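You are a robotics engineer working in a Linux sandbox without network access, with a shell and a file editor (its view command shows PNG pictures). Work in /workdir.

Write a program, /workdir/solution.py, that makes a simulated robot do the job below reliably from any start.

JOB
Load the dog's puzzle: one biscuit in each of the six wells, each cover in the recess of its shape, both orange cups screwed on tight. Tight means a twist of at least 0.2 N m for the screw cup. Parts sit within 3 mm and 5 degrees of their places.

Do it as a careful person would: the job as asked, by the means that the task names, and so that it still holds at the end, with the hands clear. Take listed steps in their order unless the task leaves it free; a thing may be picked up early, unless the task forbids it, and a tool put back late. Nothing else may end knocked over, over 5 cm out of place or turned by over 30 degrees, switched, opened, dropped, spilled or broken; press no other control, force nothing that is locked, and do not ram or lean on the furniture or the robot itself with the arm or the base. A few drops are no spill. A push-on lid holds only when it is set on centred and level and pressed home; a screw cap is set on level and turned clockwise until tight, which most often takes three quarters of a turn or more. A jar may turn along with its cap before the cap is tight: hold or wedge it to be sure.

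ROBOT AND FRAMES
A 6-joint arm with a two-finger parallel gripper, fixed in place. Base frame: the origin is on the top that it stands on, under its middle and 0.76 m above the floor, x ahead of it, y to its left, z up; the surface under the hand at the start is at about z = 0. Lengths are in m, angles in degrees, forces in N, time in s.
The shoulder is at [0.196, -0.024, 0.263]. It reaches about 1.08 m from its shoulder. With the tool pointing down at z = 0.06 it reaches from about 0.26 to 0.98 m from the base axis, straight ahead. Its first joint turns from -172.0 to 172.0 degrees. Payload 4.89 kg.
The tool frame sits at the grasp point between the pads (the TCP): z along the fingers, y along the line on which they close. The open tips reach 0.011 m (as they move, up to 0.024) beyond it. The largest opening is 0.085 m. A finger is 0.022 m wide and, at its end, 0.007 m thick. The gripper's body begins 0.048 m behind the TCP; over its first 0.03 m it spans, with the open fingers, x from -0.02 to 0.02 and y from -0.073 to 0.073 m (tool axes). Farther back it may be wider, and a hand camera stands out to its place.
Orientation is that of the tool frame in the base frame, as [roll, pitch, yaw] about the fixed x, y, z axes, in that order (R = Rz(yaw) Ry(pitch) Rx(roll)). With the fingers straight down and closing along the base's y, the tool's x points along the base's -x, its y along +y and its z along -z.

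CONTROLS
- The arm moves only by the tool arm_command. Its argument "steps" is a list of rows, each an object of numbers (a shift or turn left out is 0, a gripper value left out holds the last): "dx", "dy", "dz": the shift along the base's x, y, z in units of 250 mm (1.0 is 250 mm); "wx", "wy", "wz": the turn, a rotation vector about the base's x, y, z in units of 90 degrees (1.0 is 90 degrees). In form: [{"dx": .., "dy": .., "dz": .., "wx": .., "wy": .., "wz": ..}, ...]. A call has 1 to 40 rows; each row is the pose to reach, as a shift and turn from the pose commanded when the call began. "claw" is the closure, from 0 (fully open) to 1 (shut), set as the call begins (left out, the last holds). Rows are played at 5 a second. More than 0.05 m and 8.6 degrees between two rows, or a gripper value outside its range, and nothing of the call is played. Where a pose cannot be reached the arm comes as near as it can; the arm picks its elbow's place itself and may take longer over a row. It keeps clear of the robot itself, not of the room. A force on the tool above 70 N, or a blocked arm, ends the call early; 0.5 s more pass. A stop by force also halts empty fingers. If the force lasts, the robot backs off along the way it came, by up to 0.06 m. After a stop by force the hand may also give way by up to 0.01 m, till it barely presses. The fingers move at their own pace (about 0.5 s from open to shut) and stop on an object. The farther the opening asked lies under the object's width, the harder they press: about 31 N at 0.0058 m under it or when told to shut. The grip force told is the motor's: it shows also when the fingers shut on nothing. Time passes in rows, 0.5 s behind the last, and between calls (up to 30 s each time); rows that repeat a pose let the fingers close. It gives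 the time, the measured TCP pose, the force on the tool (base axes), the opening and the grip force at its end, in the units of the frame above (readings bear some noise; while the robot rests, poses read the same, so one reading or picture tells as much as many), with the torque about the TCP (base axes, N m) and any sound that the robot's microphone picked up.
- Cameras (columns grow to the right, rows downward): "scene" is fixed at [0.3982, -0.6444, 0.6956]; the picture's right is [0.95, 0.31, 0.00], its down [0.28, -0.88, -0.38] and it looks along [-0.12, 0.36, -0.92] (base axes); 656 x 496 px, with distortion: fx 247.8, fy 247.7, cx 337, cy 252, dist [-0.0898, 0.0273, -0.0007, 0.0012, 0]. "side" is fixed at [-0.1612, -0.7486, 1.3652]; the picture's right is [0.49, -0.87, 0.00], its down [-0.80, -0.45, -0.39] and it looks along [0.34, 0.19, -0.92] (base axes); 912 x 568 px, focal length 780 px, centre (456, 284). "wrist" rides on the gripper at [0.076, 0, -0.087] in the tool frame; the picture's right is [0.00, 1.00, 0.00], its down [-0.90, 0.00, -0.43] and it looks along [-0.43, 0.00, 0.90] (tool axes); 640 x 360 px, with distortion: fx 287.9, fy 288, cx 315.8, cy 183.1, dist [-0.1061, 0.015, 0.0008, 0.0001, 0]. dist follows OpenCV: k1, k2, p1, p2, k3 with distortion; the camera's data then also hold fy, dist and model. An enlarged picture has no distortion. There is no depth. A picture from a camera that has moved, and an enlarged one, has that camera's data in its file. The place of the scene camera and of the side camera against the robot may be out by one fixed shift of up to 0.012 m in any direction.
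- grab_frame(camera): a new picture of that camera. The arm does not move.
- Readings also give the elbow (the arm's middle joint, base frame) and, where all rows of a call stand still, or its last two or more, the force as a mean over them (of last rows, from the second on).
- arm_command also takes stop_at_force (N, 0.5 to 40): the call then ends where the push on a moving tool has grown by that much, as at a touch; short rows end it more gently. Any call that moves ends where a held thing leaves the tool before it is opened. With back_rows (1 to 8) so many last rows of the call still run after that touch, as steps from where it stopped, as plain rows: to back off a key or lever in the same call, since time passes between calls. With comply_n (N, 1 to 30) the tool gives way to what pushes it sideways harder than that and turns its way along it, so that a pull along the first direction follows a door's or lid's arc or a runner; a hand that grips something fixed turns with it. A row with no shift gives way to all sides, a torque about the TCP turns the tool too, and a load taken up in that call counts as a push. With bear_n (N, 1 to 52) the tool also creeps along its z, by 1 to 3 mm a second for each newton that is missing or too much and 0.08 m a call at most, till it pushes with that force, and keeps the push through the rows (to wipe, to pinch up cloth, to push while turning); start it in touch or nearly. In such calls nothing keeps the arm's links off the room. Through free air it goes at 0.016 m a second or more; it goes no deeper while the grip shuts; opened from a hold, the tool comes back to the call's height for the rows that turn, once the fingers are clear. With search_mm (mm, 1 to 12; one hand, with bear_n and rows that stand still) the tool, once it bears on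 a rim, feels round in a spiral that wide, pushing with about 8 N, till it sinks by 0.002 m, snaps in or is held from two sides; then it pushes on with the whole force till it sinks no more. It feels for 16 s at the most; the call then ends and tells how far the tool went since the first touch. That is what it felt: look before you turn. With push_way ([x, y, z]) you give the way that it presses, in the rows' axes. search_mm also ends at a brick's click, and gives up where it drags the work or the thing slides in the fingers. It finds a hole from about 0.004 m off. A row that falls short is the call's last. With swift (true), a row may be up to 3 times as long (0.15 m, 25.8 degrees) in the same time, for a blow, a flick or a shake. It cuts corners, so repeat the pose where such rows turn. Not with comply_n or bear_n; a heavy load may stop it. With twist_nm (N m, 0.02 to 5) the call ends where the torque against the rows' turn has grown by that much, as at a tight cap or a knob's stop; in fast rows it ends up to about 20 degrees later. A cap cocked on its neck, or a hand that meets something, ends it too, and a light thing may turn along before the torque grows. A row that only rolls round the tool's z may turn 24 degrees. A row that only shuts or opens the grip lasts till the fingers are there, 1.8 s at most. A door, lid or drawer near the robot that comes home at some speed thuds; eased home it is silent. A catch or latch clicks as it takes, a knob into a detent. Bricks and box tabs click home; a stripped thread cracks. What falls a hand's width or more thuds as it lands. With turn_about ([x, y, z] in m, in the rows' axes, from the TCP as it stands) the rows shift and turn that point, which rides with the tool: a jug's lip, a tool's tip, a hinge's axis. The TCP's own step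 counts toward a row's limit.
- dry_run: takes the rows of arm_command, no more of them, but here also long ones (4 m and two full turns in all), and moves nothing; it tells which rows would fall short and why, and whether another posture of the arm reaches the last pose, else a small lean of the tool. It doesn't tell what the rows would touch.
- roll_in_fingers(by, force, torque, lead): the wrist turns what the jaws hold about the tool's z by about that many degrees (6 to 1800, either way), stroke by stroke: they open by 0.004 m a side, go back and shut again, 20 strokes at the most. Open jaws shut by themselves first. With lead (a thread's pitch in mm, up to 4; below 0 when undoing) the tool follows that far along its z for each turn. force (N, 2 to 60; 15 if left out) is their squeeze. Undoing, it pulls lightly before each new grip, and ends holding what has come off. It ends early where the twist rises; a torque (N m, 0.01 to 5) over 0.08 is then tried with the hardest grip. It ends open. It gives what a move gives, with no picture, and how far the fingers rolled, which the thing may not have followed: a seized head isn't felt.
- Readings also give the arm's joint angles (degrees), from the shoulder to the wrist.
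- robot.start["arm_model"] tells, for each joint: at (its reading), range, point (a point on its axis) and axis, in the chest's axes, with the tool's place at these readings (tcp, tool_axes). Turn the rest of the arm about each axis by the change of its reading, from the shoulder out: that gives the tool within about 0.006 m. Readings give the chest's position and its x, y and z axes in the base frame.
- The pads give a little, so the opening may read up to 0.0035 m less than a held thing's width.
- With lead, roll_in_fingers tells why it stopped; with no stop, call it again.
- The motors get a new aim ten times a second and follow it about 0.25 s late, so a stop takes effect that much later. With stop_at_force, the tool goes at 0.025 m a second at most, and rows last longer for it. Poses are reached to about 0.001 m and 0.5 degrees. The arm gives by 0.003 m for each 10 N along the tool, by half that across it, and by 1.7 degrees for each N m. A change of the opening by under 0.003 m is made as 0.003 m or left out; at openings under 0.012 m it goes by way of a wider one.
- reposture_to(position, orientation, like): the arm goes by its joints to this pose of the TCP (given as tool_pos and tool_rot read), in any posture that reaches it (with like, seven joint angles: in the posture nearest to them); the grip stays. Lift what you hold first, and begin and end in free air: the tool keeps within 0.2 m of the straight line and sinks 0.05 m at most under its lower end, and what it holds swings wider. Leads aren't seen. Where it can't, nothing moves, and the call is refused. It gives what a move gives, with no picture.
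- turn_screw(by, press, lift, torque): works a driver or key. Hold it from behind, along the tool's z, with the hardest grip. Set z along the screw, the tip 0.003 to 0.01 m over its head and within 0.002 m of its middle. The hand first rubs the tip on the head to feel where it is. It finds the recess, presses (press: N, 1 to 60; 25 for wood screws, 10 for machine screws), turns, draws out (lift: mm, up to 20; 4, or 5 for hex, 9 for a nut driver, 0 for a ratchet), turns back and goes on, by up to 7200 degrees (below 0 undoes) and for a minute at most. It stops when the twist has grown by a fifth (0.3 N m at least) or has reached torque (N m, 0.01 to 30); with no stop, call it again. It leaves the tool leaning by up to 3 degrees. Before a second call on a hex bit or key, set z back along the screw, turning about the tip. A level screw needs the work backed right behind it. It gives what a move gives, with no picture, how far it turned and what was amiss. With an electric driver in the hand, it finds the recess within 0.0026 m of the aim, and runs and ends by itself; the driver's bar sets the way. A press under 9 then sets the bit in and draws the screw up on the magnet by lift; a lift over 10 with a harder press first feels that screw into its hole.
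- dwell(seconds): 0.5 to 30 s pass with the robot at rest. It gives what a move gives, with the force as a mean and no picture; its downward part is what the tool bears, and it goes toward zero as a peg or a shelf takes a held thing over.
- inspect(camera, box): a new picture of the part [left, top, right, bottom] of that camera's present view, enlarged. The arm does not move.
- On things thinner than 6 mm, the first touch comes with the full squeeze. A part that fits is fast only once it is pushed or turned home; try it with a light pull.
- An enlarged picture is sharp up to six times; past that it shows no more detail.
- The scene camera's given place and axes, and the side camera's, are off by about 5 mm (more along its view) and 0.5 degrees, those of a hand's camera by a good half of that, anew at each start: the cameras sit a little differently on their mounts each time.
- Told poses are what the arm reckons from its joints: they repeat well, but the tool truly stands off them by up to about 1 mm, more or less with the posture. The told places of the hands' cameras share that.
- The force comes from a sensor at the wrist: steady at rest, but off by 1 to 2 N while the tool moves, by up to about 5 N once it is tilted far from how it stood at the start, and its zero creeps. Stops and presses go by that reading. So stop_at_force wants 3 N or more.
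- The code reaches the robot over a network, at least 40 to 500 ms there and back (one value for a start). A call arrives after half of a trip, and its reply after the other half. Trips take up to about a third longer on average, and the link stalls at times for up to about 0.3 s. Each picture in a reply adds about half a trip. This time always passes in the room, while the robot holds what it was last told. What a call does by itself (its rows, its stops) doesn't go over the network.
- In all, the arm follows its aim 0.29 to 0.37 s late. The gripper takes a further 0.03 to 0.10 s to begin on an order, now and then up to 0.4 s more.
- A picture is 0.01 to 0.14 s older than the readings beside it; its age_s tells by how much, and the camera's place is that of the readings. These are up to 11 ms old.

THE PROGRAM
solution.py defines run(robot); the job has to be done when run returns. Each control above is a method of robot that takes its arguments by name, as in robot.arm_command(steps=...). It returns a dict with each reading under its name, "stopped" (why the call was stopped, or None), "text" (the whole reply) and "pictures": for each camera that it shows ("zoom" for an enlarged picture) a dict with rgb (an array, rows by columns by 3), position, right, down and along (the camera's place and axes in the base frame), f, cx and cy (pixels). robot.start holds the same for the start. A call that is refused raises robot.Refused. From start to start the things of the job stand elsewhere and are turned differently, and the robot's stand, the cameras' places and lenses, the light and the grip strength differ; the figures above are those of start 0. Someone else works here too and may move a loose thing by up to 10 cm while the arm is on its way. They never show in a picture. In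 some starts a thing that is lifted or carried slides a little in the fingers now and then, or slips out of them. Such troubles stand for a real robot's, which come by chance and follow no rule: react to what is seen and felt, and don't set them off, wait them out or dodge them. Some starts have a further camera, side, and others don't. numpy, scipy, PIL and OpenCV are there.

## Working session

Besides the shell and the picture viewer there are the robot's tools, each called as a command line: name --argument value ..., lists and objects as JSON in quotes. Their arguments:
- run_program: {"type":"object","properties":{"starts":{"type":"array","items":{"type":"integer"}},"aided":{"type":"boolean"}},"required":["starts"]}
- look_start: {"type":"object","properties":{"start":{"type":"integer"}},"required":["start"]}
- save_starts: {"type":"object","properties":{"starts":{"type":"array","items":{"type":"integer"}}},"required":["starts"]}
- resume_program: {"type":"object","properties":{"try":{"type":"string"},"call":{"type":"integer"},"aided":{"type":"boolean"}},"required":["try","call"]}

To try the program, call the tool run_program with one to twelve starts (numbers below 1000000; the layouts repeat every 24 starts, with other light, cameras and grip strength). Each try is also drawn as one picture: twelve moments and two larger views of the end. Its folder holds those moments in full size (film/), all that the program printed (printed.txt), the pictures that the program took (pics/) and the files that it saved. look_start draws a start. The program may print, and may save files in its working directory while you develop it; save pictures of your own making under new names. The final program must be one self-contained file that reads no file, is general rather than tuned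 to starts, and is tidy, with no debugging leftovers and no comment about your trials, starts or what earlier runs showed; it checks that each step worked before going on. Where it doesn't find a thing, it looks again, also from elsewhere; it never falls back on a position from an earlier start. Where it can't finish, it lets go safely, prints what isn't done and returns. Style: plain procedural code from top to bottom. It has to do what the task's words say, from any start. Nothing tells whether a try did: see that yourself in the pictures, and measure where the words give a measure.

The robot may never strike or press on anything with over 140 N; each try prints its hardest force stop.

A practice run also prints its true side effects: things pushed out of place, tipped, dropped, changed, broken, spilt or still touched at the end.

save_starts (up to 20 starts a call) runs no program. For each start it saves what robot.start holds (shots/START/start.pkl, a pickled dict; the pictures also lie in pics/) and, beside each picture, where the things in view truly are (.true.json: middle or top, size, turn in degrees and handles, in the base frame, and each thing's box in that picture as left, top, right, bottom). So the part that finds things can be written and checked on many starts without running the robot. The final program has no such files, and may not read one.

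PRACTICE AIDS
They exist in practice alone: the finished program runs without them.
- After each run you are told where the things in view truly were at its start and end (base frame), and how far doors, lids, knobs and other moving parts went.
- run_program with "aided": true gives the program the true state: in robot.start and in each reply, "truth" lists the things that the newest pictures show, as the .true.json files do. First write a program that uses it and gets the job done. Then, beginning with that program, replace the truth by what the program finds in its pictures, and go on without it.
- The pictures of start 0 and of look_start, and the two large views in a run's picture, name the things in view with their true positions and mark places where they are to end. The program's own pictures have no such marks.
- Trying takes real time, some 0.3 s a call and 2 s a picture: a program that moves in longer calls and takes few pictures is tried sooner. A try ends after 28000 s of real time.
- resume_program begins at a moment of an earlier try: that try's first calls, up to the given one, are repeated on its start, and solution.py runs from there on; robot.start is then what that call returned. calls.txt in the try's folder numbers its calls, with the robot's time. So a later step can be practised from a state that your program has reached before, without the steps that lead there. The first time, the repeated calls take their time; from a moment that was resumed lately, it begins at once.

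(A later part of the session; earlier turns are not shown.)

```bash
cd /workdir; cat src/h_job.py src/z_debug.py; cat tmp/lib.py tmp/ed.py
```

```text
# ---------------------------------------------------------------- loading the puzzle

TIGHT_TWIST = 0.32


def line_up(goals_now):
    """Carries the held part over its place and measures both again till they agree.

    goals_now gives the tool poses that would put the part in its place; the chosen one is returned.
    """
    def over(goal):
        return shift(z=CARRY_HEIGHT + 0.001 - (goal @ W.grip)[2, 3]) @ goal

    def awkwardness(goal):
        return 180 - tilt_of(goal) + 2 * tilt_of(goal @ W.grip) + 0.1 * wrist_turn(goal)

    just_found = False
    for _ in range(5):
        spheres, solids = hand_spheres(W.hold.opening), obstacles()
        for goal in sorted(goals_now(), key=awkwardness):
            if clearance(shift(z=0.008) @ goal, spheres, solids) > 0 and travel(over(goal), then=[goal]):
                break
        else:
            W.unsure_at = W.puzzle[:3, 3]
            raise Failed(f"there is no clear way to bring the {W.held.kind} to its place")
        check_grip()
        if not check_puzzle() and not just_found:
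            find_puzzle_again()
            just_found = True
            continue
        for better in goals_now():
            if distance(better, goal) < 0.006 and angle_between(better, goal) < 5:
                follow(line(W.tool, shift(z=0.014) @ better, 0.008, 2.0))
                return better
    raise Failed(f"the {W.held.kind} could not be lined up with its place")


def lower_into(goals_now, slack):
    """Lowers the held part till it is within `slack` of the depth of its place, feeling for the hole if need be."""
    for _ in range(4):
        goal = line_up(goals_now)
        feel_to(goal, 4.0)
        if W.tool[2, 3] - goal[2, 3] > slack:
            note(W.robot.arm_command(steps=[{}] * 3, bear_n=8, search_mm=4, push_way=[0, 0, -1]))
        if W.tool[2, 3] - goal[2, 3] < slack:
            return
        rise(0.02)
    raise Failed(f"the {W.held.kind} would not go into its place")


def top_over(well, height):
    """Touches what sits on a well; gives how far its top is over this height."""
    return touch(well_pose(well, height - 0.006)) - 0.006


def biscuit_in(well, faintest):
    """Looks straight into a well; gives the biscuit that shows in it, or None.

    The floor of an empty well shows only soft shadows. A biscuit has small dark dots or, if it lies upside down,
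    at least an outline sharper than `faintest`.
    """
    look_into(well)
    floor = well_pose(well, WELL_FLOOR)
    view = snap_close(floor[:3, 3], 0.034)
    x, y = np.meshgrid(*[np.linspace(-0.02, 0.02, 161)] * 2)
    grey = sample(view.image, project(view, apply(floor, np.dstack([x, y, np.full_like(x, BISCUIT_TOP)])))).mean(axis=2)
    dots = cv2.GaussianBlur(grey, (0, 0), 4) - cv2.GaussianBlur(grey, (0, 0), 2)
    edges = abs(cv2.GaussianBlur(grey, (0, 0), 3) - cv2.GaussianBlur(grey, (0, 0), 1.5))
    if dots[np.hypot(x, y) < 0.013].max() < 0.088 and np.percentile(edges[np.hypot(x, y) < 0.0175], 95) < faintest:
        return None
    pose, _ = search("sunk biscuit", [view], pose_grid(floor, 0.004, 0.001, range(0, 180, 4)), 0.0012, 0.0005)
    share = refine("sunk biscuit", [view], pose, 0.001)[1]
    return SimpleNamespace(kind="biscuit", pose=pose, score=share, well=well, misses=[])


def sweep_rim(well):
    """Sweeps the shut fingers inward just over a well's rim, from all round, to push in what is caught on it."""
    rim = well_pose(well, (NECK_TOP if well in NECKS else PUZZLE_TOP) + 0.002)
    for angle in W.random.uniform(0, 60) + np.arange(0, 360, 60):
        way = turn(z=angle)[:3, 0]
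        pose = reach_over(shift(*0.042 * way) @ rim, 0.0, way)
        if not feel_to(pose, 3.0):
            feel_to(shift(*-0.036 * way) @ pose, 3.0)
        rise(0.04)


def holds_biscuit(well, faintest):
    """Tells whether a biscuit is in a well. One that is caught on the rim or lies aside is brought to the middle."""
    for tries_left in reversed(range(6)):
        biscuit = biscuit_in(well, faintest)
        if biscuit is None:
            return False
        middle = well_pose(well, WELL_FLOOR + BISCUIT_TOP - 0.003)
        # Where the picture does not plainly show a biscuit lying flat, the fingers feel how high it stands.
        height = 0.003 if biscuit.score > 0.72 else touch(middle)
        if not height:
            return False
        aside = (biscuit.pose - middle)[:2, 3]
        if tries_left and height > 0.006:
            sweep_rim(well)
        elif tries_left and np.linalg.norm(aside) > 0.0023:
            touch(shift(*aside / 2) @ middle, -aside)
        else:
            break
    for part in loose("biscuit"):
        if np.linalg.norm((part.pose - middle)[:2, 3]) < 0.03:
            forget(part)
    W.parts.append(biscuit)
    return True


def part_in(well, kind):
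    return next((part for part in W.parts if part.kind == kind and part.well == well), None)


def load_biscuit(well):
    def goals_now():
        """The biscuit over the middle of the well, and the finger tips just over what they are too wide for."""
        rim = NECK_TOP if well in NECKS else LEDGE if W.hold is BY_WAIST else PUZZLE_TOP
        middle, tip = apply(W.grip, [0, 0, BISCUIT_TOP / 2]), tip_reach(W.opening)
        goals = []
        for yaw, lean in product(range(0, 360, 30), range(-64, 65, 8)):
            pose = turn(z=yaw) @ turn(y=lean) @ POINTING_DOWN @ shift(*-middle)
            lowest = apply(pose, [[x, 0, tip] for x in (-HALF_FINGER, HALF_FINGER)])[:, 2].min()
            goals.append(well_pose(well, rim + 0.001 - lowest) @ pose)
        return [goal for goal in goals if tilt_of(goal @ W.grip) < 36]

    def suits(part):
        """Let go by its waist, a biscuit may roll onto its edge in a neck; such a one waits for a shallow well."""
        return well not in NECKS or not part.misses and any(hold is not BY_WAIST for hold, _ in grasps_for(part)[:1])

    if W.strays and holds_biscuit(well, 0.024):
        return
    take("biscuit", suits)
    lower_into(goals_now, 0.0025)
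    let_fall()
    set_opening(W.hold.opening)
    draw_back()
    if not holds_biscuit(well, 0.013):
        raise Failed("the biscuit does not lie in its well")
    W.unsure_at, W.strays = None, W.strays - 1


def fit_cover(kind):
    def goals_now():
        sides = COVERS[kind][0] or 12
        return [well_pose(kind, LEDGE - 0.002) @ turn(z=360 * side / sides) @ inverse(W.grip) for side in range(sides)]

    take(kind)
    cover = W.held
    lower_into(goals_now, 0.005)
    release()
    if not -0.003 < top_over(kind, LEDGE + KNOB_TOP) < 0.0022:
        raise Failed("the cover does not sit down in its recess")
    cover.well = kind


def twist_tight():
    """Turns the cup in small steps, bearing on it to hold the puzzle, till the wrist reads a tight twist."""
    twist = 0.0
    set_opening(0.0)
    if abs(W.opening - BY_RIM.width) < 0.004:
        note(W.robot.arm_command(steps=[{}] * 3, bear_n=10))
        slack = W.reply["moment"][2]
        for _ in range(16):
            note(W.robot.arm_command(steps=[{"wz": -3 / 90}] * 3, bear_n=10))
            twist = W.reply["moment"][2] - slack
            if twist > TIGHT_TWIST or W.reply["stopped"]:
                break
    set_opening(BY_RIM.opening)
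    draw_back()
    return twist > TIGHT_TWIST


def roll_cup(neck, cup, degrees):
    """Rolls the cup on its neck till the twist rises or, turned the other way, till it comes off."""
    if feel_to(reach_over(well_pose(neck, cup.pose[2, 3] - W.puzzle[2, 3] + BY_RIM.height + 0.002), BY_RIM.opening)):
        draw_back()
        raise Failed("the fingers met something beside the cup")
    limit = {"torque": 0.14} if degrees > 0 else {}
    note(W.robot.roll_in_fingers(by=degrees, force=25, lead=CUP_PITCH_MM * int(np.sign(degrees)), **limit))


def screw_cup(neck):
    def goals_now():
        return [well_pose(neck, NECK_TOP - 0.008) @ turn(z=yaw) @ inverse(W.grip) for yaw in range(0, 360, 30)]

    cup = part_in(neck, "cup")
    if cup is None:
        take("cup")
        cup = W.held
        lower_into(goals_now, 0.005)
        cup.well = neck
        release()
    else:
        look_into(neck)
    roll_cup(neck, cup, 720)
    cup.pose = well_pose(neck, CUP_HOME)
    tight = twist_tight()
    check_puzzle()
    top = top_over(neck, CUP_HOME + CUP_TOP)
    if tight and abs(top) < 0.0018:
        return
    cup.pose = well_pose(neck, CUP_HOME + top)
    if tight or top > 0.0065:
        roll_cup(neck, cup, -720)
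        set_opening(BY_RIM.opening)
    if tight or not -0.004 < top < 0.0065:
        cup.well = None
    raise Failed("the cup is not screwed down tight")


def screw_last_cup(neck):
    """The puzzle is slid by this neck, so it goes back to its own place before the neck is capped."""
    put_puzzle_back()
    screw_cup(neck)


def attempt(step, well, tries=7):
    """Does one step of the job, beginning it anew after a mishap; tells whether it worked."""
    for _ in range(tries):
        try:
            tidy_hand()
            bring_in_reach(well)
            step(well)
            return True
        except (Failed, W.robot.Refused) as trouble:
            print(f"At the {well} well: {trouble}.")
            if isinstance(trouble, Missing):
                break
    return False


def load_puzzle(undone):
    """Does the steps in the order that the card gives, striking each from `undone` once it is checked."""
    find_scene()
    make_room()
    calibrate_camera()
    for place in lookouts()[:2]:
        survey(place, 0.36, props=True)
    # The wells farthest from the biscuits come first, so that no biscuit is carried over a full well.
    source = np.median([part.pose[:3, 3] for part in loose("biscuit")[:6]] or [W.arm.axis], axis=0)
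    wells = sorted(WELLS, key=lambda well: -np.linalg.norm(well_pose(well, 0)[:3, 3] - source))
    for well in wells + wells:
        if ("biscuit", well) in undone and attempt(load_biscuit, well):
            undone.remove(("biscuit", well))
    for well in COVERS:
        if ("biscuit", well) not in undone and attempt(fit_cover, well):
            undone.remove(("cover", well))
    inner, outer = sorted(NECKS, key=lambda neck: range_of(neck, W.puzzle))
    for well, step in ((inner, screw_cup), (outer, screw_last_cup)):
        if ("biscuit", well) not in undone and attempt(step, well):
            undone.remove(("cup", well))


def run(robot):
    vars(W).update(robot=robot, arm=arm_measures(robot.start), random=np.random.default_rng(0), mountings=[],
                   mount_error=np.eye(4), puzzle=None, puzzle_home=None, card=None, card_home=None, props={},
                   prop_scores={}, parts=[], held=None, unsure_at=None, strays=0)
    note(robot.start)
    W.lens = make_view(robot.start["pictures"]["wrist"])
    undone = [(thing, well) for well in WELLS for thing in ("biscuit", "cup" if well in NECKS else "cover")]
    for step in (lambda: load_puzzle(undone), tidy_hand, put_card_back, lambda: rise(0.06)):
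        try:
            step()
        except (Failed, robot.Refused) as trouble:
            print(f"Stopped: {trouble}.")
    for thing, well in undone:
        print(f"Not done: the {thing} of the {well} well.")
    if not undone:
        print("The puzzle is loaded.")


# ---- development harness (not part of the final program)
import pickle as _pk, time as _time
np.set_printoptions(precision=1, suppress=True, linewidth=220)
_log = open("log.txt", "w"); _depth = [0]; _dump = []; _truth = {}
def _f(x):
    if isinstance(x, np.ndarray) and x.shape == (4, 4):
        return f"<{x[0,3]*1e3:.1f} {x[1,3]*1e3:.1f} {x[2,3]*1e3:.1f} y{np.degrees(np.arctan2(x[1,0],x[0,0])):.1f} t{min(tilt_of(x),180-tilt_of(x)):.1f}>"
    if isinstance(x, np.ndarray): return str(x * 1e3) if x.size < 7 else f"arr{x.shape}"
    if isinstance(x, (float, np.floating)): return f"{x:.4g}"
    if isinstance(x, SimpleNamespace): return f"{x.kind}{_f(x.pose)}s{x.score:.2f}" if hasattr(x, "kind") else f"v{getattr(x,'n','')}"
    if isinstance(x, Hold): return {BY_ENDS: "ends", BY_CORNERS: "corners", BY_WAIST: "waist", BY_KNOB: "knob"}.get(x, "cup")
    if isinstance(x, (tuple, list)): return "(" + ",".join(map(_f, x[:8])) + ")"
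    return "fn" if callable(x) else str(x)
def _w(*a): print(" " * _depth[0], *a, file=_log, flush=True)
def _wrap(name, quiet_in=(), short=None, silent=False):
    g = globals()[name]
    def f(*a, **k):
        mute = silent or any(n in _stack for n in quiet_in)
        if not mute and short is None: _w(f"[{W.reply.get('t',0) if hasattr(W,'reply') else 0:.0f}s #{_calls[0]}]", name, *map(_f, a))
        _stack.append(name); _depth[0] += 1
        try: r = g(*a, **k)
        except Failed as e:
            if not mute and not getattr(e, "told", 0): _w("FAILED", name, e); e.told = 1
            raise
        finally: _stack.pop(); _depth[0] -= 1
        if not mute and short is not None: _w(name, short(a, r))
        elif not mute and r is not None: _w(" ->", name, _f(r))
        return r
    globals()[name] = f
_stack = []; _calls = [0]; _CAP = [1500]
def _true_held():
    if not _truth.get("t") or W.held is None: return ""
    c = apply(W.tool @ W.grip, [0, 0, {"biscuit": .006, "cup": .0115}.get(W.held.kind, .0155)])
    t = min(_truth["t"], key=lambda t: np.linalg.norm(np.array(t["centre"]) - c))
    return f"TRUE {t['name']} d{(np.array(t['centre']) - c) * 1e3} tilt {t.get('tilt')} yaw {t.get('yaw')} est {_f(W.tool @ W.grip)}"
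for _n in "find_scene make_room slide_card calibrate_camera survey load_biscuit fit_cover screw_cup take line_up find_puzzle_again twist_tight slide_puzzle".split(): _wrap(_n)
for _n in "parts_in note_props check_puzzle".split(): _wrap(_n, silent=True)
_wrap("search", ("parts_in", "note_props", "check_grip"), lambda a, r: f"{a[0]} {_f(a[1])} {_f(r)}")
_wrap("refine", ("parts_in",), lambda a, r: f"{a[0]} {_f(r)}")
_wrap("note_parts", (), lambda a, r: " ".join(f"{p.kind[:3]}({p.pose[0,3]*1e3:.0f},{p.pose[1,3]*1e3:.0f} {p.score:.2f})" for p in W.parts if not p.well))
_wrap("approach", (), lambda a, r: f"{_f(r)} {posture_of(r[1])}")
_wrap("look_at", (), lambda a, r: f"{r} {posture_of(W.tool)}")
_wrap("holds_biscuit", (), lambda a, r: f"{a[0]} {r}")
def _true_near(p, r=0.045):
    return " ".join(f"[{t['name']} {(apply(inverse(p), t['centre']) * 1e3).round()} tilt {t.get('tilt')} z {t.get('foot_top_z')}]" for t in _truth.get("t", [])
                    if t["name"] not in ("dog puzzle", "leaflet") and "board" not in t["name"] and np.linalg.norm(np.array(t["centre"][:2]) - p[:2, 3]) < r)
_wrap("biscuit_in", (), lambda a, r: f"{a[0]} {r and round(r.score, 2)} {_true_near(well_pose(a[0], 0))}")
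_wrap("touch", (), lambda a, r: f"{_f(a[0])} {_f(a[1]) if len(a) > 1 else ''} -> {r*1e3:.1f}")
_wrap("measure_part", (), lambda a, r: f"{r}")
_wrap("top_over", (), lambda a, r: f"{a[0]} {r*1e3:.1f}")
_wrap("feel_to", (), lambda a, r: f"{r} goal {_f(a[0])} at {_f(W.tool)} F {W.reply['wrist_force']}")
_wrap("check_grip", (), lambda a, r: f"grip {_f(W.grip)} {W.opening} {_true_held()}")
_wrap("set_opening", (), lambda a, r: f"{a[0]:.4f} -> {W.opening} {W.reply['grasp_force']}N")
_mv = make_view
def make_view(picture):
    v = _mv(picture); v.n = _calls[0]
    _dump.append(dict(n=v.n, stack=list(_stack), pic={k: x for k, x in picture.items() if k != "rgb"}, tool=W.tool, opening=W.opening,
                      he=W.mount_error, puzzle=W.puzzle, card=W.card, props=dict(W.props), grip=W.grip.copy() if W.held else None, white=getattr(W, "white", None),
                      held=W.held.kind if W.held else None, parts=[(p.kind, p.pose, p.score, p.well) for p in W.parts], truth=_truth.get("t")))
    return v
_SKIP = ("t:", "tool_rot", "joint", "elbow", "chest", "wrist_force", "picture")
class _Robot:
    def __init__(s, r): s.r = r; s.start = r.start; s.Refused = r.Refused
    def __getattr__(s, n):
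        def f(**k):
            _calls[0] += 1
            if W.reply.get("t", 0) > _CAP[0]: raise RuntimeError("dev time cap")
            try: r = getattr(s.r, n)(**k)
            except s.Refused as e: _w("REFUSED", n, e); raise
            if r.get("truth"): _truth["t"] = r["truth"]
            tx = " ".join(l for l in r["text"].split("\n") if not l.startswith(_SKIP))
            hp = [l for l in r["text"].split("\n") if "hardest press" in l]
            if hp and hp != _truth.get("hp"):
                _truth["hp"] = hp; _w("!! PRESS", f"#{_calls[0]}", n, hp, "joints", r.get("joint angles"), "from", W.reply.get("joint angles"), r["tool_pos"], _stack); print("PRESS", hp)
            if n == "roll_in_fingers" or "search_mm" in k: _w("!!", f"#{_calls[0]}", n, tx[:700])
            elif "bear_n" in k: _w("bear", r["tool_pos"], r["tool_rot"][2], r["moment"], r.get("mean force"), r["stopped"] or "")
            elif (r.get("stopped") and "as was asked" not in r["stopped"]) or "out of reach" in tx or "sound" in tx or "thud" in tx or "heard" in tx:
                _w("!!", f"#{_calls[0]}", n, tx[:400])
            if n == "dry_run" and "would fall short" in r["text"]: _w("dry:", r["text"][:130].replace("\n", " "))
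            return r
        return f
_run = run
def run(robot):
    t0, c0 = _time.time(), _time.process_time()
    try: _run(_Robot(robot))
    except RuntimeError as e: print(e)
    finally:
        _w("END", f"robot {W.reply.get('t')} real {_time.time() - t0:.0f} cpu {_time.process_time() - c0:.0f} calls {_calls[0]} pics {len(_dump)}")
        _pk.dump(_dump, open("dump.pkl", "wb"))
import sys,glob,types,pickle,json,os,time
from ds import *
src=''.join(open(f).read() for f in sorted(glob.glob('/workdir/src/[a-y]_*.py')))
exec(compile(src,'sol','exec'),globals())
np.set_printoptions(precision=2,suppress=True,linewidth=200)
def run_dir(name): return sorted(glob.glob(f'/workdir/runs/{name}*'))[-1]
def dump(name):
    d=run_dir(name); D=pickle.load(open(d+'/dump.pkl','rb'))
    P=[f for f in sorted(glob.glob(d+'/pics/*.png'),key=lambda f:int(os.path.basename(f).split('_')[0])) if 'wrist' in f or 'zoom' in f]
    js=[json.load(open(f[:-4]+'.json')) for f in P]
    k=0
    for e in D:
        for j in range(k,len(P)):
            c=js[j]; c=c.get('camera',c) if isinstance(c.get('camera'),dict) else c
            if np.allclose(c['position'],e['pic']['position'],atol=2e-4) and abs(c['f']-e['pic']['f'])<1: e['file']=P[j];k=j+1;break
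    return D
def restore(e,start=None):
    vars(W).update(random=np.random.default_rng(0),mount_error=e['he'],puzzle=e['puzzle'],card=e['card'],props=dict(e['props']),prop_scores={},white=e['white'],
       parts=[SimpleNamespace(kind=k,pose=p,score=s,well=w,misses=[]) for k,p,s,w in e['parts']],held=None,unsure_at=None,strays=0,puzzle_home=None,opening=e['opening'],reading=e['tool'],tool=e['tool'],mountings=[],grip=e['grip'])
    if not hasattr(W,'arm'): W.arm=arm_measures(pickle.load(open('/workdir/shots/0/start.pkl','rb')))
    if e['held']: W.held=min((p for p in W.parts if p.kind==e['held']),key=lambda p:(p.well is not None,-p.score))
    rgb=cv2.imread(e['file'])[:,:,::-1].copy()
    v=make_view({**e['pic'],'rgb':rgb});v.rgb=rgb;return v
def draw(v,model,pose,im=None,col=(255,0,255),screens=[]):
    im=v.rgb.copy() if im is None else im
    e=unhidden(EDGES[model],pose,v,screens);p=apply(pose,e[:,:3]);n=e[:,3:6]@pose[:3,:3].T
    for q in project(v,p[facing_right(e,p,n,v)]):cv2.circle(im,(int(q[0]*8),int(q[1]*8)),12,col,-1,cv2.LINE_AA,3)
    return im
def yaw_of(p):return np.degrees(np.arctan2(p[1,0],p[0,0]))
def wrap(a,p=360):return (a+p/2)%p-p/2
def fp(x): return f"<{x[0,3]*1e3:.1f} {x[1,3]*1e3:.1f} {x[2,3]*1e3:.1f} y{yaw_of(x):.1f} t{min(tilt_of(x),180-tilt_of(x)):.1f}>"
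def sub(f,a,b):
    f='/workdir/src/'+[x for x in __import__('os').listdir('/workdir/src') if x.startswith(f+'_')][0]
    s=open(f).read(); assert s.count(a)==1,(f,s.count(a),a); open(f,'w').write(s.replace(a,b))
def subfn(f,name,new):
    import re
    f='/workdir/src/'+[x for x in __import__('os').listdir('/workdir/src') if x.startswith(f+'_')][0]
    s=open(f).read(); i=s.index(f'def {name}('); m=re.search(r'\n\n\n(?=\S)|\n*\Z',s[i:]); 
    open(f,'w').write(s[:i]+new.strip('\n')+s[i+m.start():] if new else s[:i]+s[i+m.end():])
```

```bash
cd /workdir; cat runs/034_start171/printed.txt; grep -n -E 'FAILED|!!|PRESS|top_over|END|screw_cup|slide_puzzle' runs/034_start171/log.txt | cut -c1-420
```

```text
At the near neck well: the biscuit slipped out of the fingers.
At the far neck well: the hand met something hard.
At the far neck well: the hand met something hard.
At the far neck well: the hand met something hard.
At the far neck well: the hand met something hard.
At the far neck well: the hand met something hard.
At the far neck well: the hand met something hard.
The puzzle is loaded.
110: [133s #78] slide_puzzle <428.8 94.6 0.0 y121.1 t0.0>
186:   !! #130 arm_command tool_pos: [0.3208, 0.2968, 0.093] moment: [0.01, 0.02, 0.0] opening: 0.0372 grasp_force: 0.0 stopped in row 13: the held thing left the tool; the commanded pose is now the measured one
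187:   FAILED line_up the biscuit slipped out of the fingers
377:  top_over square -0.3
413:  !! #267 arm_command tool_pos: [0.3399, 0.1401, 0.0686] mean force: [-0.57, 0.08, 6.78] moment: [0.02, 0.07, -0.01] opening: 0.0172 grasp_force: 21.0 the tool went since the first touch: [-0.0027, -0.001, -0.0005] stopped in row 3: it sank and bears again, or is held from two sides; the commanded pose is now the measured one
417:  top_over pentagon -0.3
456:  top_over round -0.3
492:  !! #318 arm_command tool_pos: [0.4148, 0.1924, 0.0663] mean force: [-0.53, 0.5, 7.14] moment: [-0.06, 0.04, -0.04] opening: 0.0172 grasp_force: 18.4 the tool went since the first touch: [-0.0003, 0.0013, -0.0038] stopped in row 3: it sank and bears again, or is held from two sides; the commanded pose is now the measured one
496:  top_over hexagon -0.4
498: [518s #325] screw_cup far neck
541:  !! #352 roll_in_fingers tool_pos: [0.3824, 0.0685, 0.0583] mean force: [-0.03, 0.01, -0.18] moment: [0.03, 0.0, 0.0] opening: 0.0728 grasp_force: 0.1 fingers rolled: 484.0 strokes: 5 stopped: the twist at the wrist rose to the torque asked for
545:   FAILED twist_tight the hand met something hard
547: [601s #356] screw_cup far neck
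555:  !! #366 roll_in_fingers tool_pos: [0.3765, 0.067, 0.0583] mean force: [-0.12, -0.02, -0.03] moment: [-0.05, -0.06, -0.01] opening: 0.0728 grasp_force: 0.0 stops so far: 1, the hardest at 70 N fingers rolled: 0.0 strokes: 2 stopped: the twist at the wrist rose to the torque asked for
559:   FAILED twist_tight the hand met something hard
561: [631s #370] screw_cup far neck
569:  !! #380 roll_in_fingers tool_pos: [0.37, 0.0669, 0.0594] mean force: [-0.37, -0.51, 0.21] moment: [0.01, 0.0, -0.01] opening: 0.0728 grasp_force: 0.0 stops so far: 2, the hardest at 70 N fingers rolled: 0.0 strokes: 2 stopped: the twist at the wrist rose to the torque asked for
573:   FAILED twist_tight the hand met something hard
575: [662s #384] screw_cup far neck
583:  !! #394 roll_in_fingers tool_pos: [0.3596, 0.0664, 0.0582] mean force: [-0.67, -0.6, -0.26] moment: [0.08, 0.05, -0.01] opening: 0.072 grasp_force: 0.1 stops so far: 3, the hardest at 70 N fingers rolled: 1.0 strokes: 2 stopped: the twist at the wrist rose to the torque asked for
587:   FAILED twist_tight the hand met something hard
589: [692s #398] screw_cup far neck
597:  !! #408 roll_in_fingers tool_pos: [0.3514, 0.0639, 0.0584] mean force: [-0.4, -0.79, -0.07] moment: [0.08, 0.0, -0.01] opening: 0.072 grasp_force: 0.0 stops so far: 4, the hardest at 70 N fingers rolled: 0.0 strokes: 2 stopped: the twist at the wrist rose to the torque asked for
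599:    !! #409 arm_command tool_pos: [0.3489, 0.0631, 0.0566] mean force: [-3.52, -1.1, 4.9] moment: [0.82, -0.67, 0.52] opening: 0.058 grasp_force: 37.2 stops so far: 5, the hardest at 70 N stopped in row 5: the force on the tool passed its limit at 70 N (the readings are from after the stop); the commanded pose is now the measured one
600:    FAILED set_opening the hand met something hard
602: [721s #411] slide_puzzle <418.0 86.7 0.0 y112.7 t0.0>
616: [745s #427] screw_cup far neck
621:  !! #434 roll_in_fingers tool_pos: [0.3736, 0.0697, 0.0611] mean force: [-0.04, -0.22, 0.32] moment: [0.02, -0.03, -0.01] opening: 0.0728 grasp_force: 0.1 stops so far: 5, the hardest at 70 N fingers rolled: 0.0 strokes: 2 stopped: the twist at the wrist rose to the torque asked for
626:   FAILED twist_tight the hand met something hard
628: [776s #439] screw_cup far neck
636:  !! #449 roll_in_fingers tool_pos: [0.3635, 0.0702, 0.0582] mean force: [-0.54, 0.14, 0.17] moment: [0.03, -0.05, -0.03] opening: 0.0728 grasp_force: 0.0 stops so far: 6, the hardest at 70 N fingers rolled: 0.0 strokes: 2 stopped: the twist at the wrist rose to the torque asked for
647:  top_over far neck -0.9
649: [815s #460] slide_puzzle <368.8 74.6 0.0 y141.1 t0.0>
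669: [843s #479] screw_cup near neck
705:  !! #503 roll_in_fingers tool_pos: [0.4, 0.1097, 0.0607] mean force: [-0.24, 0.0, 0.18] moment: [-0.02, -0.05, -0.01] opening: 0.0715 grasp_force: 0.0 stops so far: 6, the hardest at 70 N fingers rolled: 521.0 strokes: 6 stopped: the twist at the wrist rose to the torque asked for
716:  top_over near neck -0.2
718: END robot 943.2 real 1912 cpu 64 calls 515 pics 117
```

```bash
cd /workdir; cat runs/034_start170/printed.txt; grep -n -E 'note_parts|measure_part|screw_cup|FAILED' runs/034_start170/log.txt | cut -c1-260 | awk 'NR<6 || /cup/' | tail -70
```

```text
At the square well: the biscuit slipped out of the fingers.
At the far neck well: no loose cup was found.
Not done: the cup of the far neck well.
20:  note_parts hex(177,-402 0.80) pen(370,-438 0.78) squ(177,-297 0.74) rou(333,-208 0.63) bis(369,-271 0.30)
25:  note_parts bis(898,-363 0.68) bis(936,-294 0.68) bis(875,-253 0.66) bis(1054,-239 0.60) bis(800,-238 0.54) bis(765,-338 0.44) hex(177,-402 0.80) pen(370,-438 0.78) squ(177,-297 0.74) rou(333,-208 0.63) bis(369,-271 0.30)
31:    note_parts bis(897,-363 0.75) bis(935,-295 0.63) bis(1052,-242 0.52) bis(875,-253 0.51) hex(177,-402 0.80) pen(370,-438 0.78) squ(177,-297 0.74) rou(333,-208 0.63) bis(800,-238 0.54) bis(765,-338 0.44) bis(369,-271 0.30)
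38:   measure_part True
45:   measure_part True
427:    note_parts cup(377,-297 0.80) rou(334,-204 0.76) hex(177,-403 0.67)
466:    note_parts hex(177,-402 0.83) cup(377,-297 0.80)
501: [651s #318] screw_cup near neck
505:    note_parts cup(376,-294 0.81)
560: [764s #359] screw_cup far neck
654:   FAILED take no loose cup was found
```

```bash
cd /workdir; sed -n 498,720p runs/034_start171/log.txt | cut -c1-300 | grep -v -E 'search|refine' 
```

```text
 [518s #325] screw_cup far neck
  [518s #325] take cup
   [518s #325] survey [525.3 -89.1   0.2] 0.2
    look_at True [-24.    0.5   0.1  14.6  -3.4 -12.8]
    note_parts cup(522,-97 0.68) cup(669,-95 0.62)
    -> survey True
   measure_part True
   look_at True [-30.8   0.4   0.1 -14.2   4.9 -18.7]
   measure_part True
   approach (cup,<522.4 -94.5 36.1 y177.1 t0.1>) [-28.    0.5   0.    0.1  -0.  -25.1]
   measure_part True
   approach (cup,<522.4 -94.5 36.2 y177.1 t0.1>) [-28.    0.5   0.   -0.1  -0.1 -25.1]
   feel_to False goal <522.4 -94.5 36.2 y177.1 t0.1> at <522.4 -94.5 36.2 y177.1 t0.1> F [-0.3, -0.2, 0.4]
   set_opening 0.0530 -> 0.0588 21.9N
  [540s #340] line_up fn
   check_grip grip <0.6 0.7 26.3 y15.5 t0.0> 0.0588 TRUE screw cup d[ 0.6 -0.8  0.2] tilt 0 yaw -26.0 est <389.3 68.9 67.3 y-176.1 t0.1>
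   -> line_up <390.9 68.2 66.0 y-160.2 t0.0>
  feel_to True goal <390.9 68.2 66.0 y-160.2 t0.0> at <390.7 68.0 68.0 y-160.1 t0.2> F [0.3, -0.2, -1.3]
  set_opening 0.0760 -> 0.0759 0.0N
  feel_to False goal <390.1 68.6 65.2 y-160.7 t0.0> at <390.1 68.6 65.2 y-160.7 t0.0> F [-0.2, -0.4, -0.1]
  !! #352 roll_in_fingers tool_pos: [0.3824, 0.0685, 0.0583] mean force: [-0.03, 0.01, -0.18] moment: [0.03, 0.0, 0.0] opening: 0.0728 grasp_force: 0.1 fingers rolled: 484.0 strokes: 5 stopped: the twist at the wrist rose to the torque asked for
  [594s #352] twist_tight
   set_opening 0.0000 -> 0.0593 37.8N
   bear [0.3816, 0.0684, 0.0556] 91.1 [0.05, -0.33, 0.05] [-5.86, -0.88, 8.59] stopped in row 3: the force on the tool passed its limit at 70 N (the readings are from after the stop); the commanded pose is now the measured one
   FAILED twist_tight the hand met something hard
 set_opening 0.0738 -> 0.0741 0.0N
 [601s #356] screw_cup far neck
  look_at True [-29.    0.3   0.1   9.9  11.3  48.3]
  look_at True [-29.4   0.3   0.1  10.1  11.2  47.4]
  feel_to False goal <381.8 69.6 60.0 y123.7 t0.0> at <381.8 69.6 60.0 y123.7 t0.0> F [-0.1, -0.2, 0.5]
  !! #366 roll_in_fingers tool_pos: [0.3765, 0.067, 0.0583] mean force: [-0.12, -0.02, -0.03] moment: [-0.05, -0.06, -0.01] opening: 0.0728 grasp_force: 0.0 stops so far: 1, the hardest at 70 N fingers rolled: 0.0 strokes: 2 stopped: the twist at the wrist rose to the torque asked for
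  [624s #366] twist_tight
   set_opening 0.0000 -> 0.0588 37.7N
   bear [0.3745, 0.0668, 0.0559] 123.0 [0.06, 0.04, 0.03] [-6.2, -1.12, 8.93] stopped in row 3: the force on the tool passed its limit at 70 N (the readings are from after the stop); the commanded pose is now the measured one
   FAILED twist_tight the hand met something hard
 set_opening 0.0738 -> 0.0736 0.1N
 [631s #370] screw_cup far neck
  look_at True [-29.4   0.3   0.1  10.1  11.2  47.4]
  look_at True [-30.2   0.3   0.1  10.3  11.   46.5]
  feel_to False goal <374.5 68.7 60.1 y122.3 t0.0> at <374.5 68.7 60.1 y122.3 t0.0> F [0.1, -0.4, 0.4]
  !! #380 roll_in_fingers tool_pos: [0.37, 0.0669, 0.0594] mean force: [-0.37, -0.51, 0.21] moment: [0.01, 0.0, -0.01] opening: 0.0728 grasp_force: 0.0 stops so far: 2, the hardest at 70 N fingers rolled: 0.0 strokes: 2 stopped: the twist at the wrist rose to the torque asked for
  [654s #380] twist_tight
   set_opening 0.0000 -> 0.0585 37.5N
   bear [0.3693, 0.066, 0.0563] 121.6 [-0.29, 0.27, 0.03] [-5.83, -0.9, 7.95] stopped in row 3: the force on the tool passed its limit at 70 N (the readings are from after the stop); the commanded pose is now the measured one
   FAILED twist_tight the hand met something hard
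 set_opening 0.0730 -> 0.0733 0.1N
 [662s #384] screw_cup far neck
  look_at True [-30.2   0.3   0.1  10.3  11.   46.5]
  look_at True [-31.    0.3   0.1  10.4  10.8  45.6]
  feel_to False goal <367.7 67.5 59.9 y121.0 t0.0> at <367.7 67.5 59.9 y121.0 t0.0> F [-0.1, 0.0, -0.1]
  !! #394 roll_in_fingers tool_pos: [0.3596, 0.0664, 0.0582] mean force: [-0.67, -0.6, -0.26] moment: [0.08, 0.05, -0.01] opening: 0.072 grasp_force: 0.1 stops so far: 3, the hardest at 70 N fingers rolled: 1.0 strokes: 2 stopped: the twist at the wrist rose to the torque asked for
  [684s #394] twist_tight
   set_opening 0.0000 -> 0.058 37.6N
   bear [0.3584, 0.0654, 0.0568] 119.5 [-0.08, 0.18, 0.23] [-9.15, -2.69, 10.9] stopped in row 2: the force on the tool passed its limit at 70 N (the readings are from after the stop); the commanded pose is now the measured one
   FAILED twist_tight the hand met something hard
 set_opening 0.0730 -> 0.0728 0.1N
 [692s #398] screw_cup far neck
  look_at True [-31.    0.3   0.1  10.4  10.8  45.6]
  look_at True [-32.2   0.3   0.1  10.7  10.6  44.3]
  feel_to False goal <358.1 65.8 60.0 y117.7 t0.0> at <358.1 65.8 60.0 y117.7 t0.0> F [-0.4, -0.4, 0.6]
  !! #408 roll_in_fingers tool_pos: [0.3514, 0.0639, 0.0584] mean force: [-0.4, -0.79, -0.07] moment: [0.08, 0.0, -0.01] opening: 0.072 grasp_force: 0.0 stops so far: 4, the hardest at 70 N fingers rolled: 0.0 strokes: 2 stopped: the twist at the wrist rose to the torque asked for
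  [714s #408] twist_tight
    !! #409 arm_command tool_pos: [0.3489, 0.0631, 0.0566] mean force: [-3.52, -1.1, 4.9] moment: [0.82, -0.67, 0.52] opening: 0.058 grasp_force: 37.2 stops so far: 5, the hardest at 70 N stopped in row 5: the force on the tool passed its limit at 70 N (the readings are from after the stop); the com
    FAILED set_opening the hand met something hard
 set_opening 0.0730 -> 0.0728 0.0N
 [721s #411] slide_puzzle <418.0 86.7 0.0 y112.7 t0.0>
  look_at True [-19.3   0.4   0.1   8.8  12.2  53.8]
  look_at True [-20.4   0.3   0.1   9.   12.1  53. ]
  feel_to False goal <428.8 103.2 60.2 y100.3 t0.0> at <428.8 103.2 60.2 y100.3 t0.0> F [0.2, -0.1, 0.8]
  set_opening 0.0470 -> 0.052 22.7N
  feel_to False goal <459.5 104.0 60.2 y97.7 t0.0> at <457.4 103.5 59.4 y97.8 t0.4> F [-6.5, -1.2, 0.4]
  set_opening 0.0700 -> 0.0707 0.1N
  look_at True [-19.2   0.4   0.1   8.5  12.4  55.3]
 [745s #427] screw_cup far neck
  look_at True [-30.    0.3   0.1  10.3  11.   46.5]
  feel_to False goal <374.2 69.7 60.6 y127.6 t0.4> at <374.2 69.7 60.6 y127.6 t0.4> F [-0.4, -0.2, 0.7]
  !! #434 roll_in_fingers tool_pos: [0.3736, 0.0697, 0.0611] mean force: [-0.04, -0.22, 0.32] moment: [0.02, -0.03, -0.01] opening: 0.0728 grasp_force: 0.1 stops so far: 5, the hardest at 70 N fingers rolled: 0.0 strokes: 2 stopped: the twist at the wrist rose to the torque asked for
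  [766s #434] twist_tight
   set_opening 0.0000 -> 0.0588 38.4N
   bear [0.3727, 0.069, 0.0565] 126.8 [-0.07, -0.04, -0.08] [-2.95, -0.86, 4.93] 
   bear [0.3719, 0.0697, 0.0562] 124.1 [-0.1, 0.68, -0.04] [-6.56, 0.31, 8.97] stopped in row 3: the force on the tool passed its limit at 70 N (the readings are from after the stop); the commanded pose is now the measured one
   FAILED twist_tight the hand met something hard
 set_opening 0.0738 -> 0.0741 0.1N
 [776s #439] screw_cup far neck
  look_at True [-30.1   0.3   0.1  10.3  11.   46.5]
  look_at True [-29.9   0.3   0.1  10.3  10.9  46.1]
  feel_to False goal <369.9 71.7 60.5 y126.9 t0.4> at <369.9 71.7 60.5 y126.9 t0.4> F [0.0, -0.5, 0.3]
  !! #449 roll_in_fingers tool_pos: [0.3635, 0.0702, 0.0582] mean force: [-0.54, 0.14, 0.17] moment: [0.03, -0.05, -0.03] opening: 0.0728 grasp_force: 0.0 stops so far: 6, the hardest at 70 N fingers rolled: 0.0 strokes: 2 stopped: the twist at the wrist rose to the torque asked for
  [798s #449] twist_tight
   set_opening 0.0000 -> 0.0593 37.7N
   bear [0.363, 0.0702, 0.0564] 125.9 [0.05, 0.01, -0.02] [-3.9, -0.04, 6.68] 
   bear [0.3629, 0.0701, 0.0564] 124.0 [0.19, 0.04, 0.35] [-5.27, -1.02, 11.18] 
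   set_opening 0.0760 -> 0.0759 0.0N
   -> twist_tight True
    feel_to True goal <361.4 73.1 78.1 y126.0 t0.4> at <362.4 72.9 83.2 y126.2 t0.4> F [-0.1, 0.0, 0.6]
   touch <361.3 72.9 53.9 y111.0 t0.4>  -> 5.1
  top_over far neck -0.9
 set_opening 0.0150 -> 0.0148 0.1N
 [815s #460] slide_puzzle <368.8 74.6 0.0 y141.1 t0.0>
  look_at True [-19.5   0.4   0.1   8.7  12.3  54.4]
  feel_to False goal <445.4 105.5 60.3 y110.9 t0.4> at <445.4 105.5 60.3 y110.9 t0.4> F [0.2, -0.1, 0.8]
  set_opening 0.0470 -> 0.0499 14.9N
  feel_to False goal <397.1 109.6 60.5 y141.1 t0.0> at <399.9 109.6 60.5 y140.9 t0.6> F [7.3, 1.3, 0.4]
  set_opening 0.0700 -> 0.0699 0.1N
  look_at True [  1.4   0.4   0.1  14.4  -4.2 -16. ]
  [837s #473] find_puzzle_again
   look_at True [ -4.4   0.4   0.3  14.3  -4.6 -17.4]
  look_at True [  1.2   0.4   0.1  14.4  -4.2 -16. ]
 [843s #479] screw_cup near neck
  [843s #479] take cup
   [843s #479] survey [669.2 -95.1   0.2] 0.2
    look_at True [-19.4   0.7   0.1  14.8  -2.7 -10.2]
    note_parts cup(671,-108 0.70)
    -> survey True
   measure_part True
   approach (cup,<671.4 -106.0 26.3 y161.6 t0.0>) [-22.3   0.6   0.    0.   -0.   -3.9]
   measure_part True
   approach (cup,<671.3 -104.9 36.2 y161.2 t0.3>) [-22.2   0.6   0.    0.3  -0.1  -3.4]
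   feel_to False goal <671.3 -104.9 36.2 y161.2 t0.3> at <671.3 -104.9 36.2 y161.2 t0.3> F [0.2, -0.4, 0.0]
   set_opening 0.0530 -> 0.058 18.1N
  [862s #491] line_up fn
   check_grip grip <0.6 0.7 26.3 y60.4 t0.0> 0.058 TRUE screw cup d[-0.3 -1.  -0.2] tilt 0 yaw -25.0 est <401.3 110.0 67.7 y124.4 t0.0>
   -> line_up <402.0 108.8 66.0 y-174.6 t0.0>
  feel_to True goal <402.0 108.8 66.0 y-174.6 t0.0> at <401.8 108.6 68.6 y-174.6 t0.3> F [1.0, -0.4, 0.6]
  set_opening 0.0760 -> 0.0759 0.0N
  feel_to False goal <401.4 109.3 65.8 y-174.9 t0.0> at <401.4 109.3 65.8 y-174.9 t0.0> F [-0.3, 0.2, 0.3]
  !! #503 roll_in_fingers tool_pos: [0.4, 0.1097, 0.0607] mean force: [-0.24, 0.0, 0.18] moment: [-0.02, -0.05, -0.01] opening: 0.0715 grasp_force: 0.0 stops so far: 6, the hardest at 70 N fingers rolled: 521.0 strokes: 6 stopped: the twist at the wrist rose to the torque asked for
  [925s #503] twist_tight
   set_opening 0.0000 -> 0.058 37.2N
   bear [0.3997, 0.1099, 0.061] -163.6 [0.07, 0.13, -0.01] [-2.01, -0.34, 10.45] 
   bear [0.3997, 0.1098, 0.061] -166.1 [0.04, 0.11, 0.34] [-1.94, -0.87, 9.39] 
   set_opening 0.0760 -> 0.0767 0.1N
   -> twist_tight True
    feel_to True goal <398.8 110.2 77.5 y-159.7 t0.0> at <398.9 109.1 83.3 y-159.7 t0.2> F [0.1, -0.4, 1.6]
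   touch <398.8 110.2 53.2 y125.3 t0.0>  -> 5.8
  top_over near neck -0.2
 set_opening 0.0150 -> 0.0148 0.0N
 END robot 943.2 real 1912 cpu 64 calls 515 pics 117
```

```bash
cd /workdir; sed -n 556,660p runs/034_start170/log.txt | cut -c1-220
```

```text
    feel_to True goal <580.3 -304.1 78.0 y45.1 t0.0> at <579.5 -305.0 83.4 y44.9 t0.1> F [0.3, 0.2, 0.3]
   touch <580.3 -304.1 53.8 y-179.9 t0.0>  -> 5.4
  top_over near neck -0.6
 set_opening 0.0150 -> 0.0149 0.1N
 [764s #359] screw_cup far neck
  [764s #359] take cup
   [764s #359] survey [ 250.5 -355.5    0. ] 0.36
    look_at True [-96.2   0.4   0.3   8.6  12.3  54.7]
    note_parts 
    -> survey True
   [771s #362] survey [ 910.4 -342.6    0. ] 0.36
    look_at True [-31.5   0.9   0.3 -14.8   2.5 170.7]
    note_parts 
    -> survey True
   [784s #366] survey [ 580.4 -349.1    0. ] 0.36
    look_at True [-49.    0.6   0.3 -14.5   3.9 165.4]
    note_parts 
    -> survey True
   [790s #369] survey [ 276.6 -154.9    0. ] 0.36
    look_at True [-86.2   0.2   0.3  11.7   9.4  38.4]
    note_parts 
    -> survey True
   [797s #372] survey [ 876.5 -143.2    0. ] 0.36
    look_at True [-27.    0.8   0.3   4.5  14.3  72.4]
    note_parts 
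    -> survey True
   [809s #376] survey [ 132.5 -457.8    0. ] 0.36
    look_at True [-94.4   0.5   0.3  14.6  -3.4 -13. ]
    note_parts 
    -> survey True
   [821s #380] survey [1032.3 -440.3    0. ] 0.36
    look_at True [ -34.3    0.9    0.2  -29.6    4.9 -158.6]
    note_parts 
    -> survey True
   [839s #384] survey [575.  -69.1   0. ] 0.36
    look_at True [ -9.9   0.5   0.3  -0.6 -15.  -92.3]
    note_parts 
    -> survey True
   [847s #387] survey [ 285.3 -604.8    0. ] 0.36
    look_at True [-71.4   0.6   0.3  -0.5 -15.  -91.9]
    note_parts 
    -> survey True
   [854s #390] survey [ 885.2 -593.2    0. ] 0.36
    look_at False [-71.4   0.6   0.3  -0.5 -14.9 -91.8]
    -> survey False
   [854s #390] survey [  27.6 -209.8    0. ] 0.36
    look_at False [-71.4   0.6   0.3  -0.5 -14.9 -91.8]
    -> survey False
   [854s #390] survey [1127.4 -188.4    0. ] 0.36
    look_at True [ -19.7    1.     0.2  -29.6    4.8 -158.4]
    note_parts 
    -> survey True
   [866s #394] survey [ 250.5 -355.5    0. ] 0.25
    look_at True [-64.7   0.4   0.1  -0.8 -15.  -93. ]
    note_parts 
    -> survey True
   [878s #398] survey [ 910.4 -342.6    0. ] 0.25
    look_at True [ -23.6    0.9    0.1  -15.8  -14.4 -123.6]
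    note_parts 
    -> survey True
   [887s #401] survey [ 580.4 -349.1    0. ] 0.25
    look_at True [-35.7   0.6   0.1  -0.5 -15.  -91.9]
    note_parts 
    -> survey True
   [893s #404] survey [ 276.6 -154.9    0. ] 0.25
    look_at True [-40.1   0.3   0.1  -1.2 -15.  -94.6]
    note_parts 
    -> survey True
   [898s #407] survey [ 876.5 -143.2    0. ] 0.25
    look_at True [-11.4   0.8   0.1  -0.4 -15.  -91.5]
    note_parts 
    -> survey True
   [906s #410] survey [ 132.5 -457.8    0. ] 0.25
    look_at True [-83.5   0.5   0.1  -0.7 -15.  -92.6]
    note_parts 
    -> survey True
   [918s #414] survey [1032.3 -440.3    0. ] 0.25
    look_at True [ -32.9    1.     0.1  -29.7    4.3 -157.4]
    note_parts 
    -> survey True
   [934s #418] survey [575.  -69.1   0. ] 0.25
    look_at True [ -9.9   0.5   0.1  -0.6 -15.  -92.3]
    note_parts 
    -> survey True
   [942s #421] survey [ 285.3 -604.8    0. ] 0.25
    look_at True [-71.4   0.6   0.1  -0.5 -15.  -91.9]
    note_parts 
    -> survey True
   [950s #424] survey [ 885.2 -593.2    0. ] 0.25
    look_at False [-71.2   0.6   0.1  -0.5 -15.3 -92. ]
    -> survey False
   [950s #424] survey [  27.6 -209.8    0. ] 0.25
    look_at False [-71.2   0.6   0.1  -0.5 -15.3 -92. ]
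    -> survey False
   [950s #424] survey [1127.4 -188.4    0. ] 0.25
    look_at True [ -18.4    1.     0.1  -29.7    4.2 -157.3]
    note_parts 
    -> survey True
   FAILED take no loose cup was found
 END robot 968.5 real 1534 cpu 63 calls 429 pics 111
```

```bash
cd /workdir; ls runs/034_start171 runs/034_start171/film; sed -n 345,372p runs/034_start171/calls.txt | cut -c1-400
```

```text
runs/034_start171:
calls.txt
dump.pkl
film
film.png
log.txt
pics
printed.txt
solution.py

runs/034_start171/film:
00_0s.png
01_44s.png
02_70s.png
03_112s.png
04_160s.png
05_230s.png
06_288s.png
07_400s.png
08_550s.png
09_734s.png
10_815s.png
11_943s.png
345 544.6 s arm_command
346 546.4 s arm_command
347 548.4 s arm_command
348 550.1 s arm_command
349 550.1 s dry_run
350 551.5 s arm_command
351 554.2 s arm_command
352 594.0 s roll_in_fingers
353 595.9 s arm_command
354 597.6 s arm_command
355 599.5 s arm_command
356 601.3 s arm_command
357 601.4 s dry_run
358 603.7 s arm_command
359 603.8 s grab_frame
360 604.0 s dry_run
361 605.3 s arm_command
362 605.4 s grab_frame
363 605.5 s dry_run
364 608.2 s arm_command
365 611.4 s arm_command
366 624.5 s roll_in_fingers
367 626.5 s arm_command
368 627.7 s arm_command
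369 629.6 s arm_command
370 631.3 s arm_command
371 631.6 s dry_run
372 634.1 s arm_command
```

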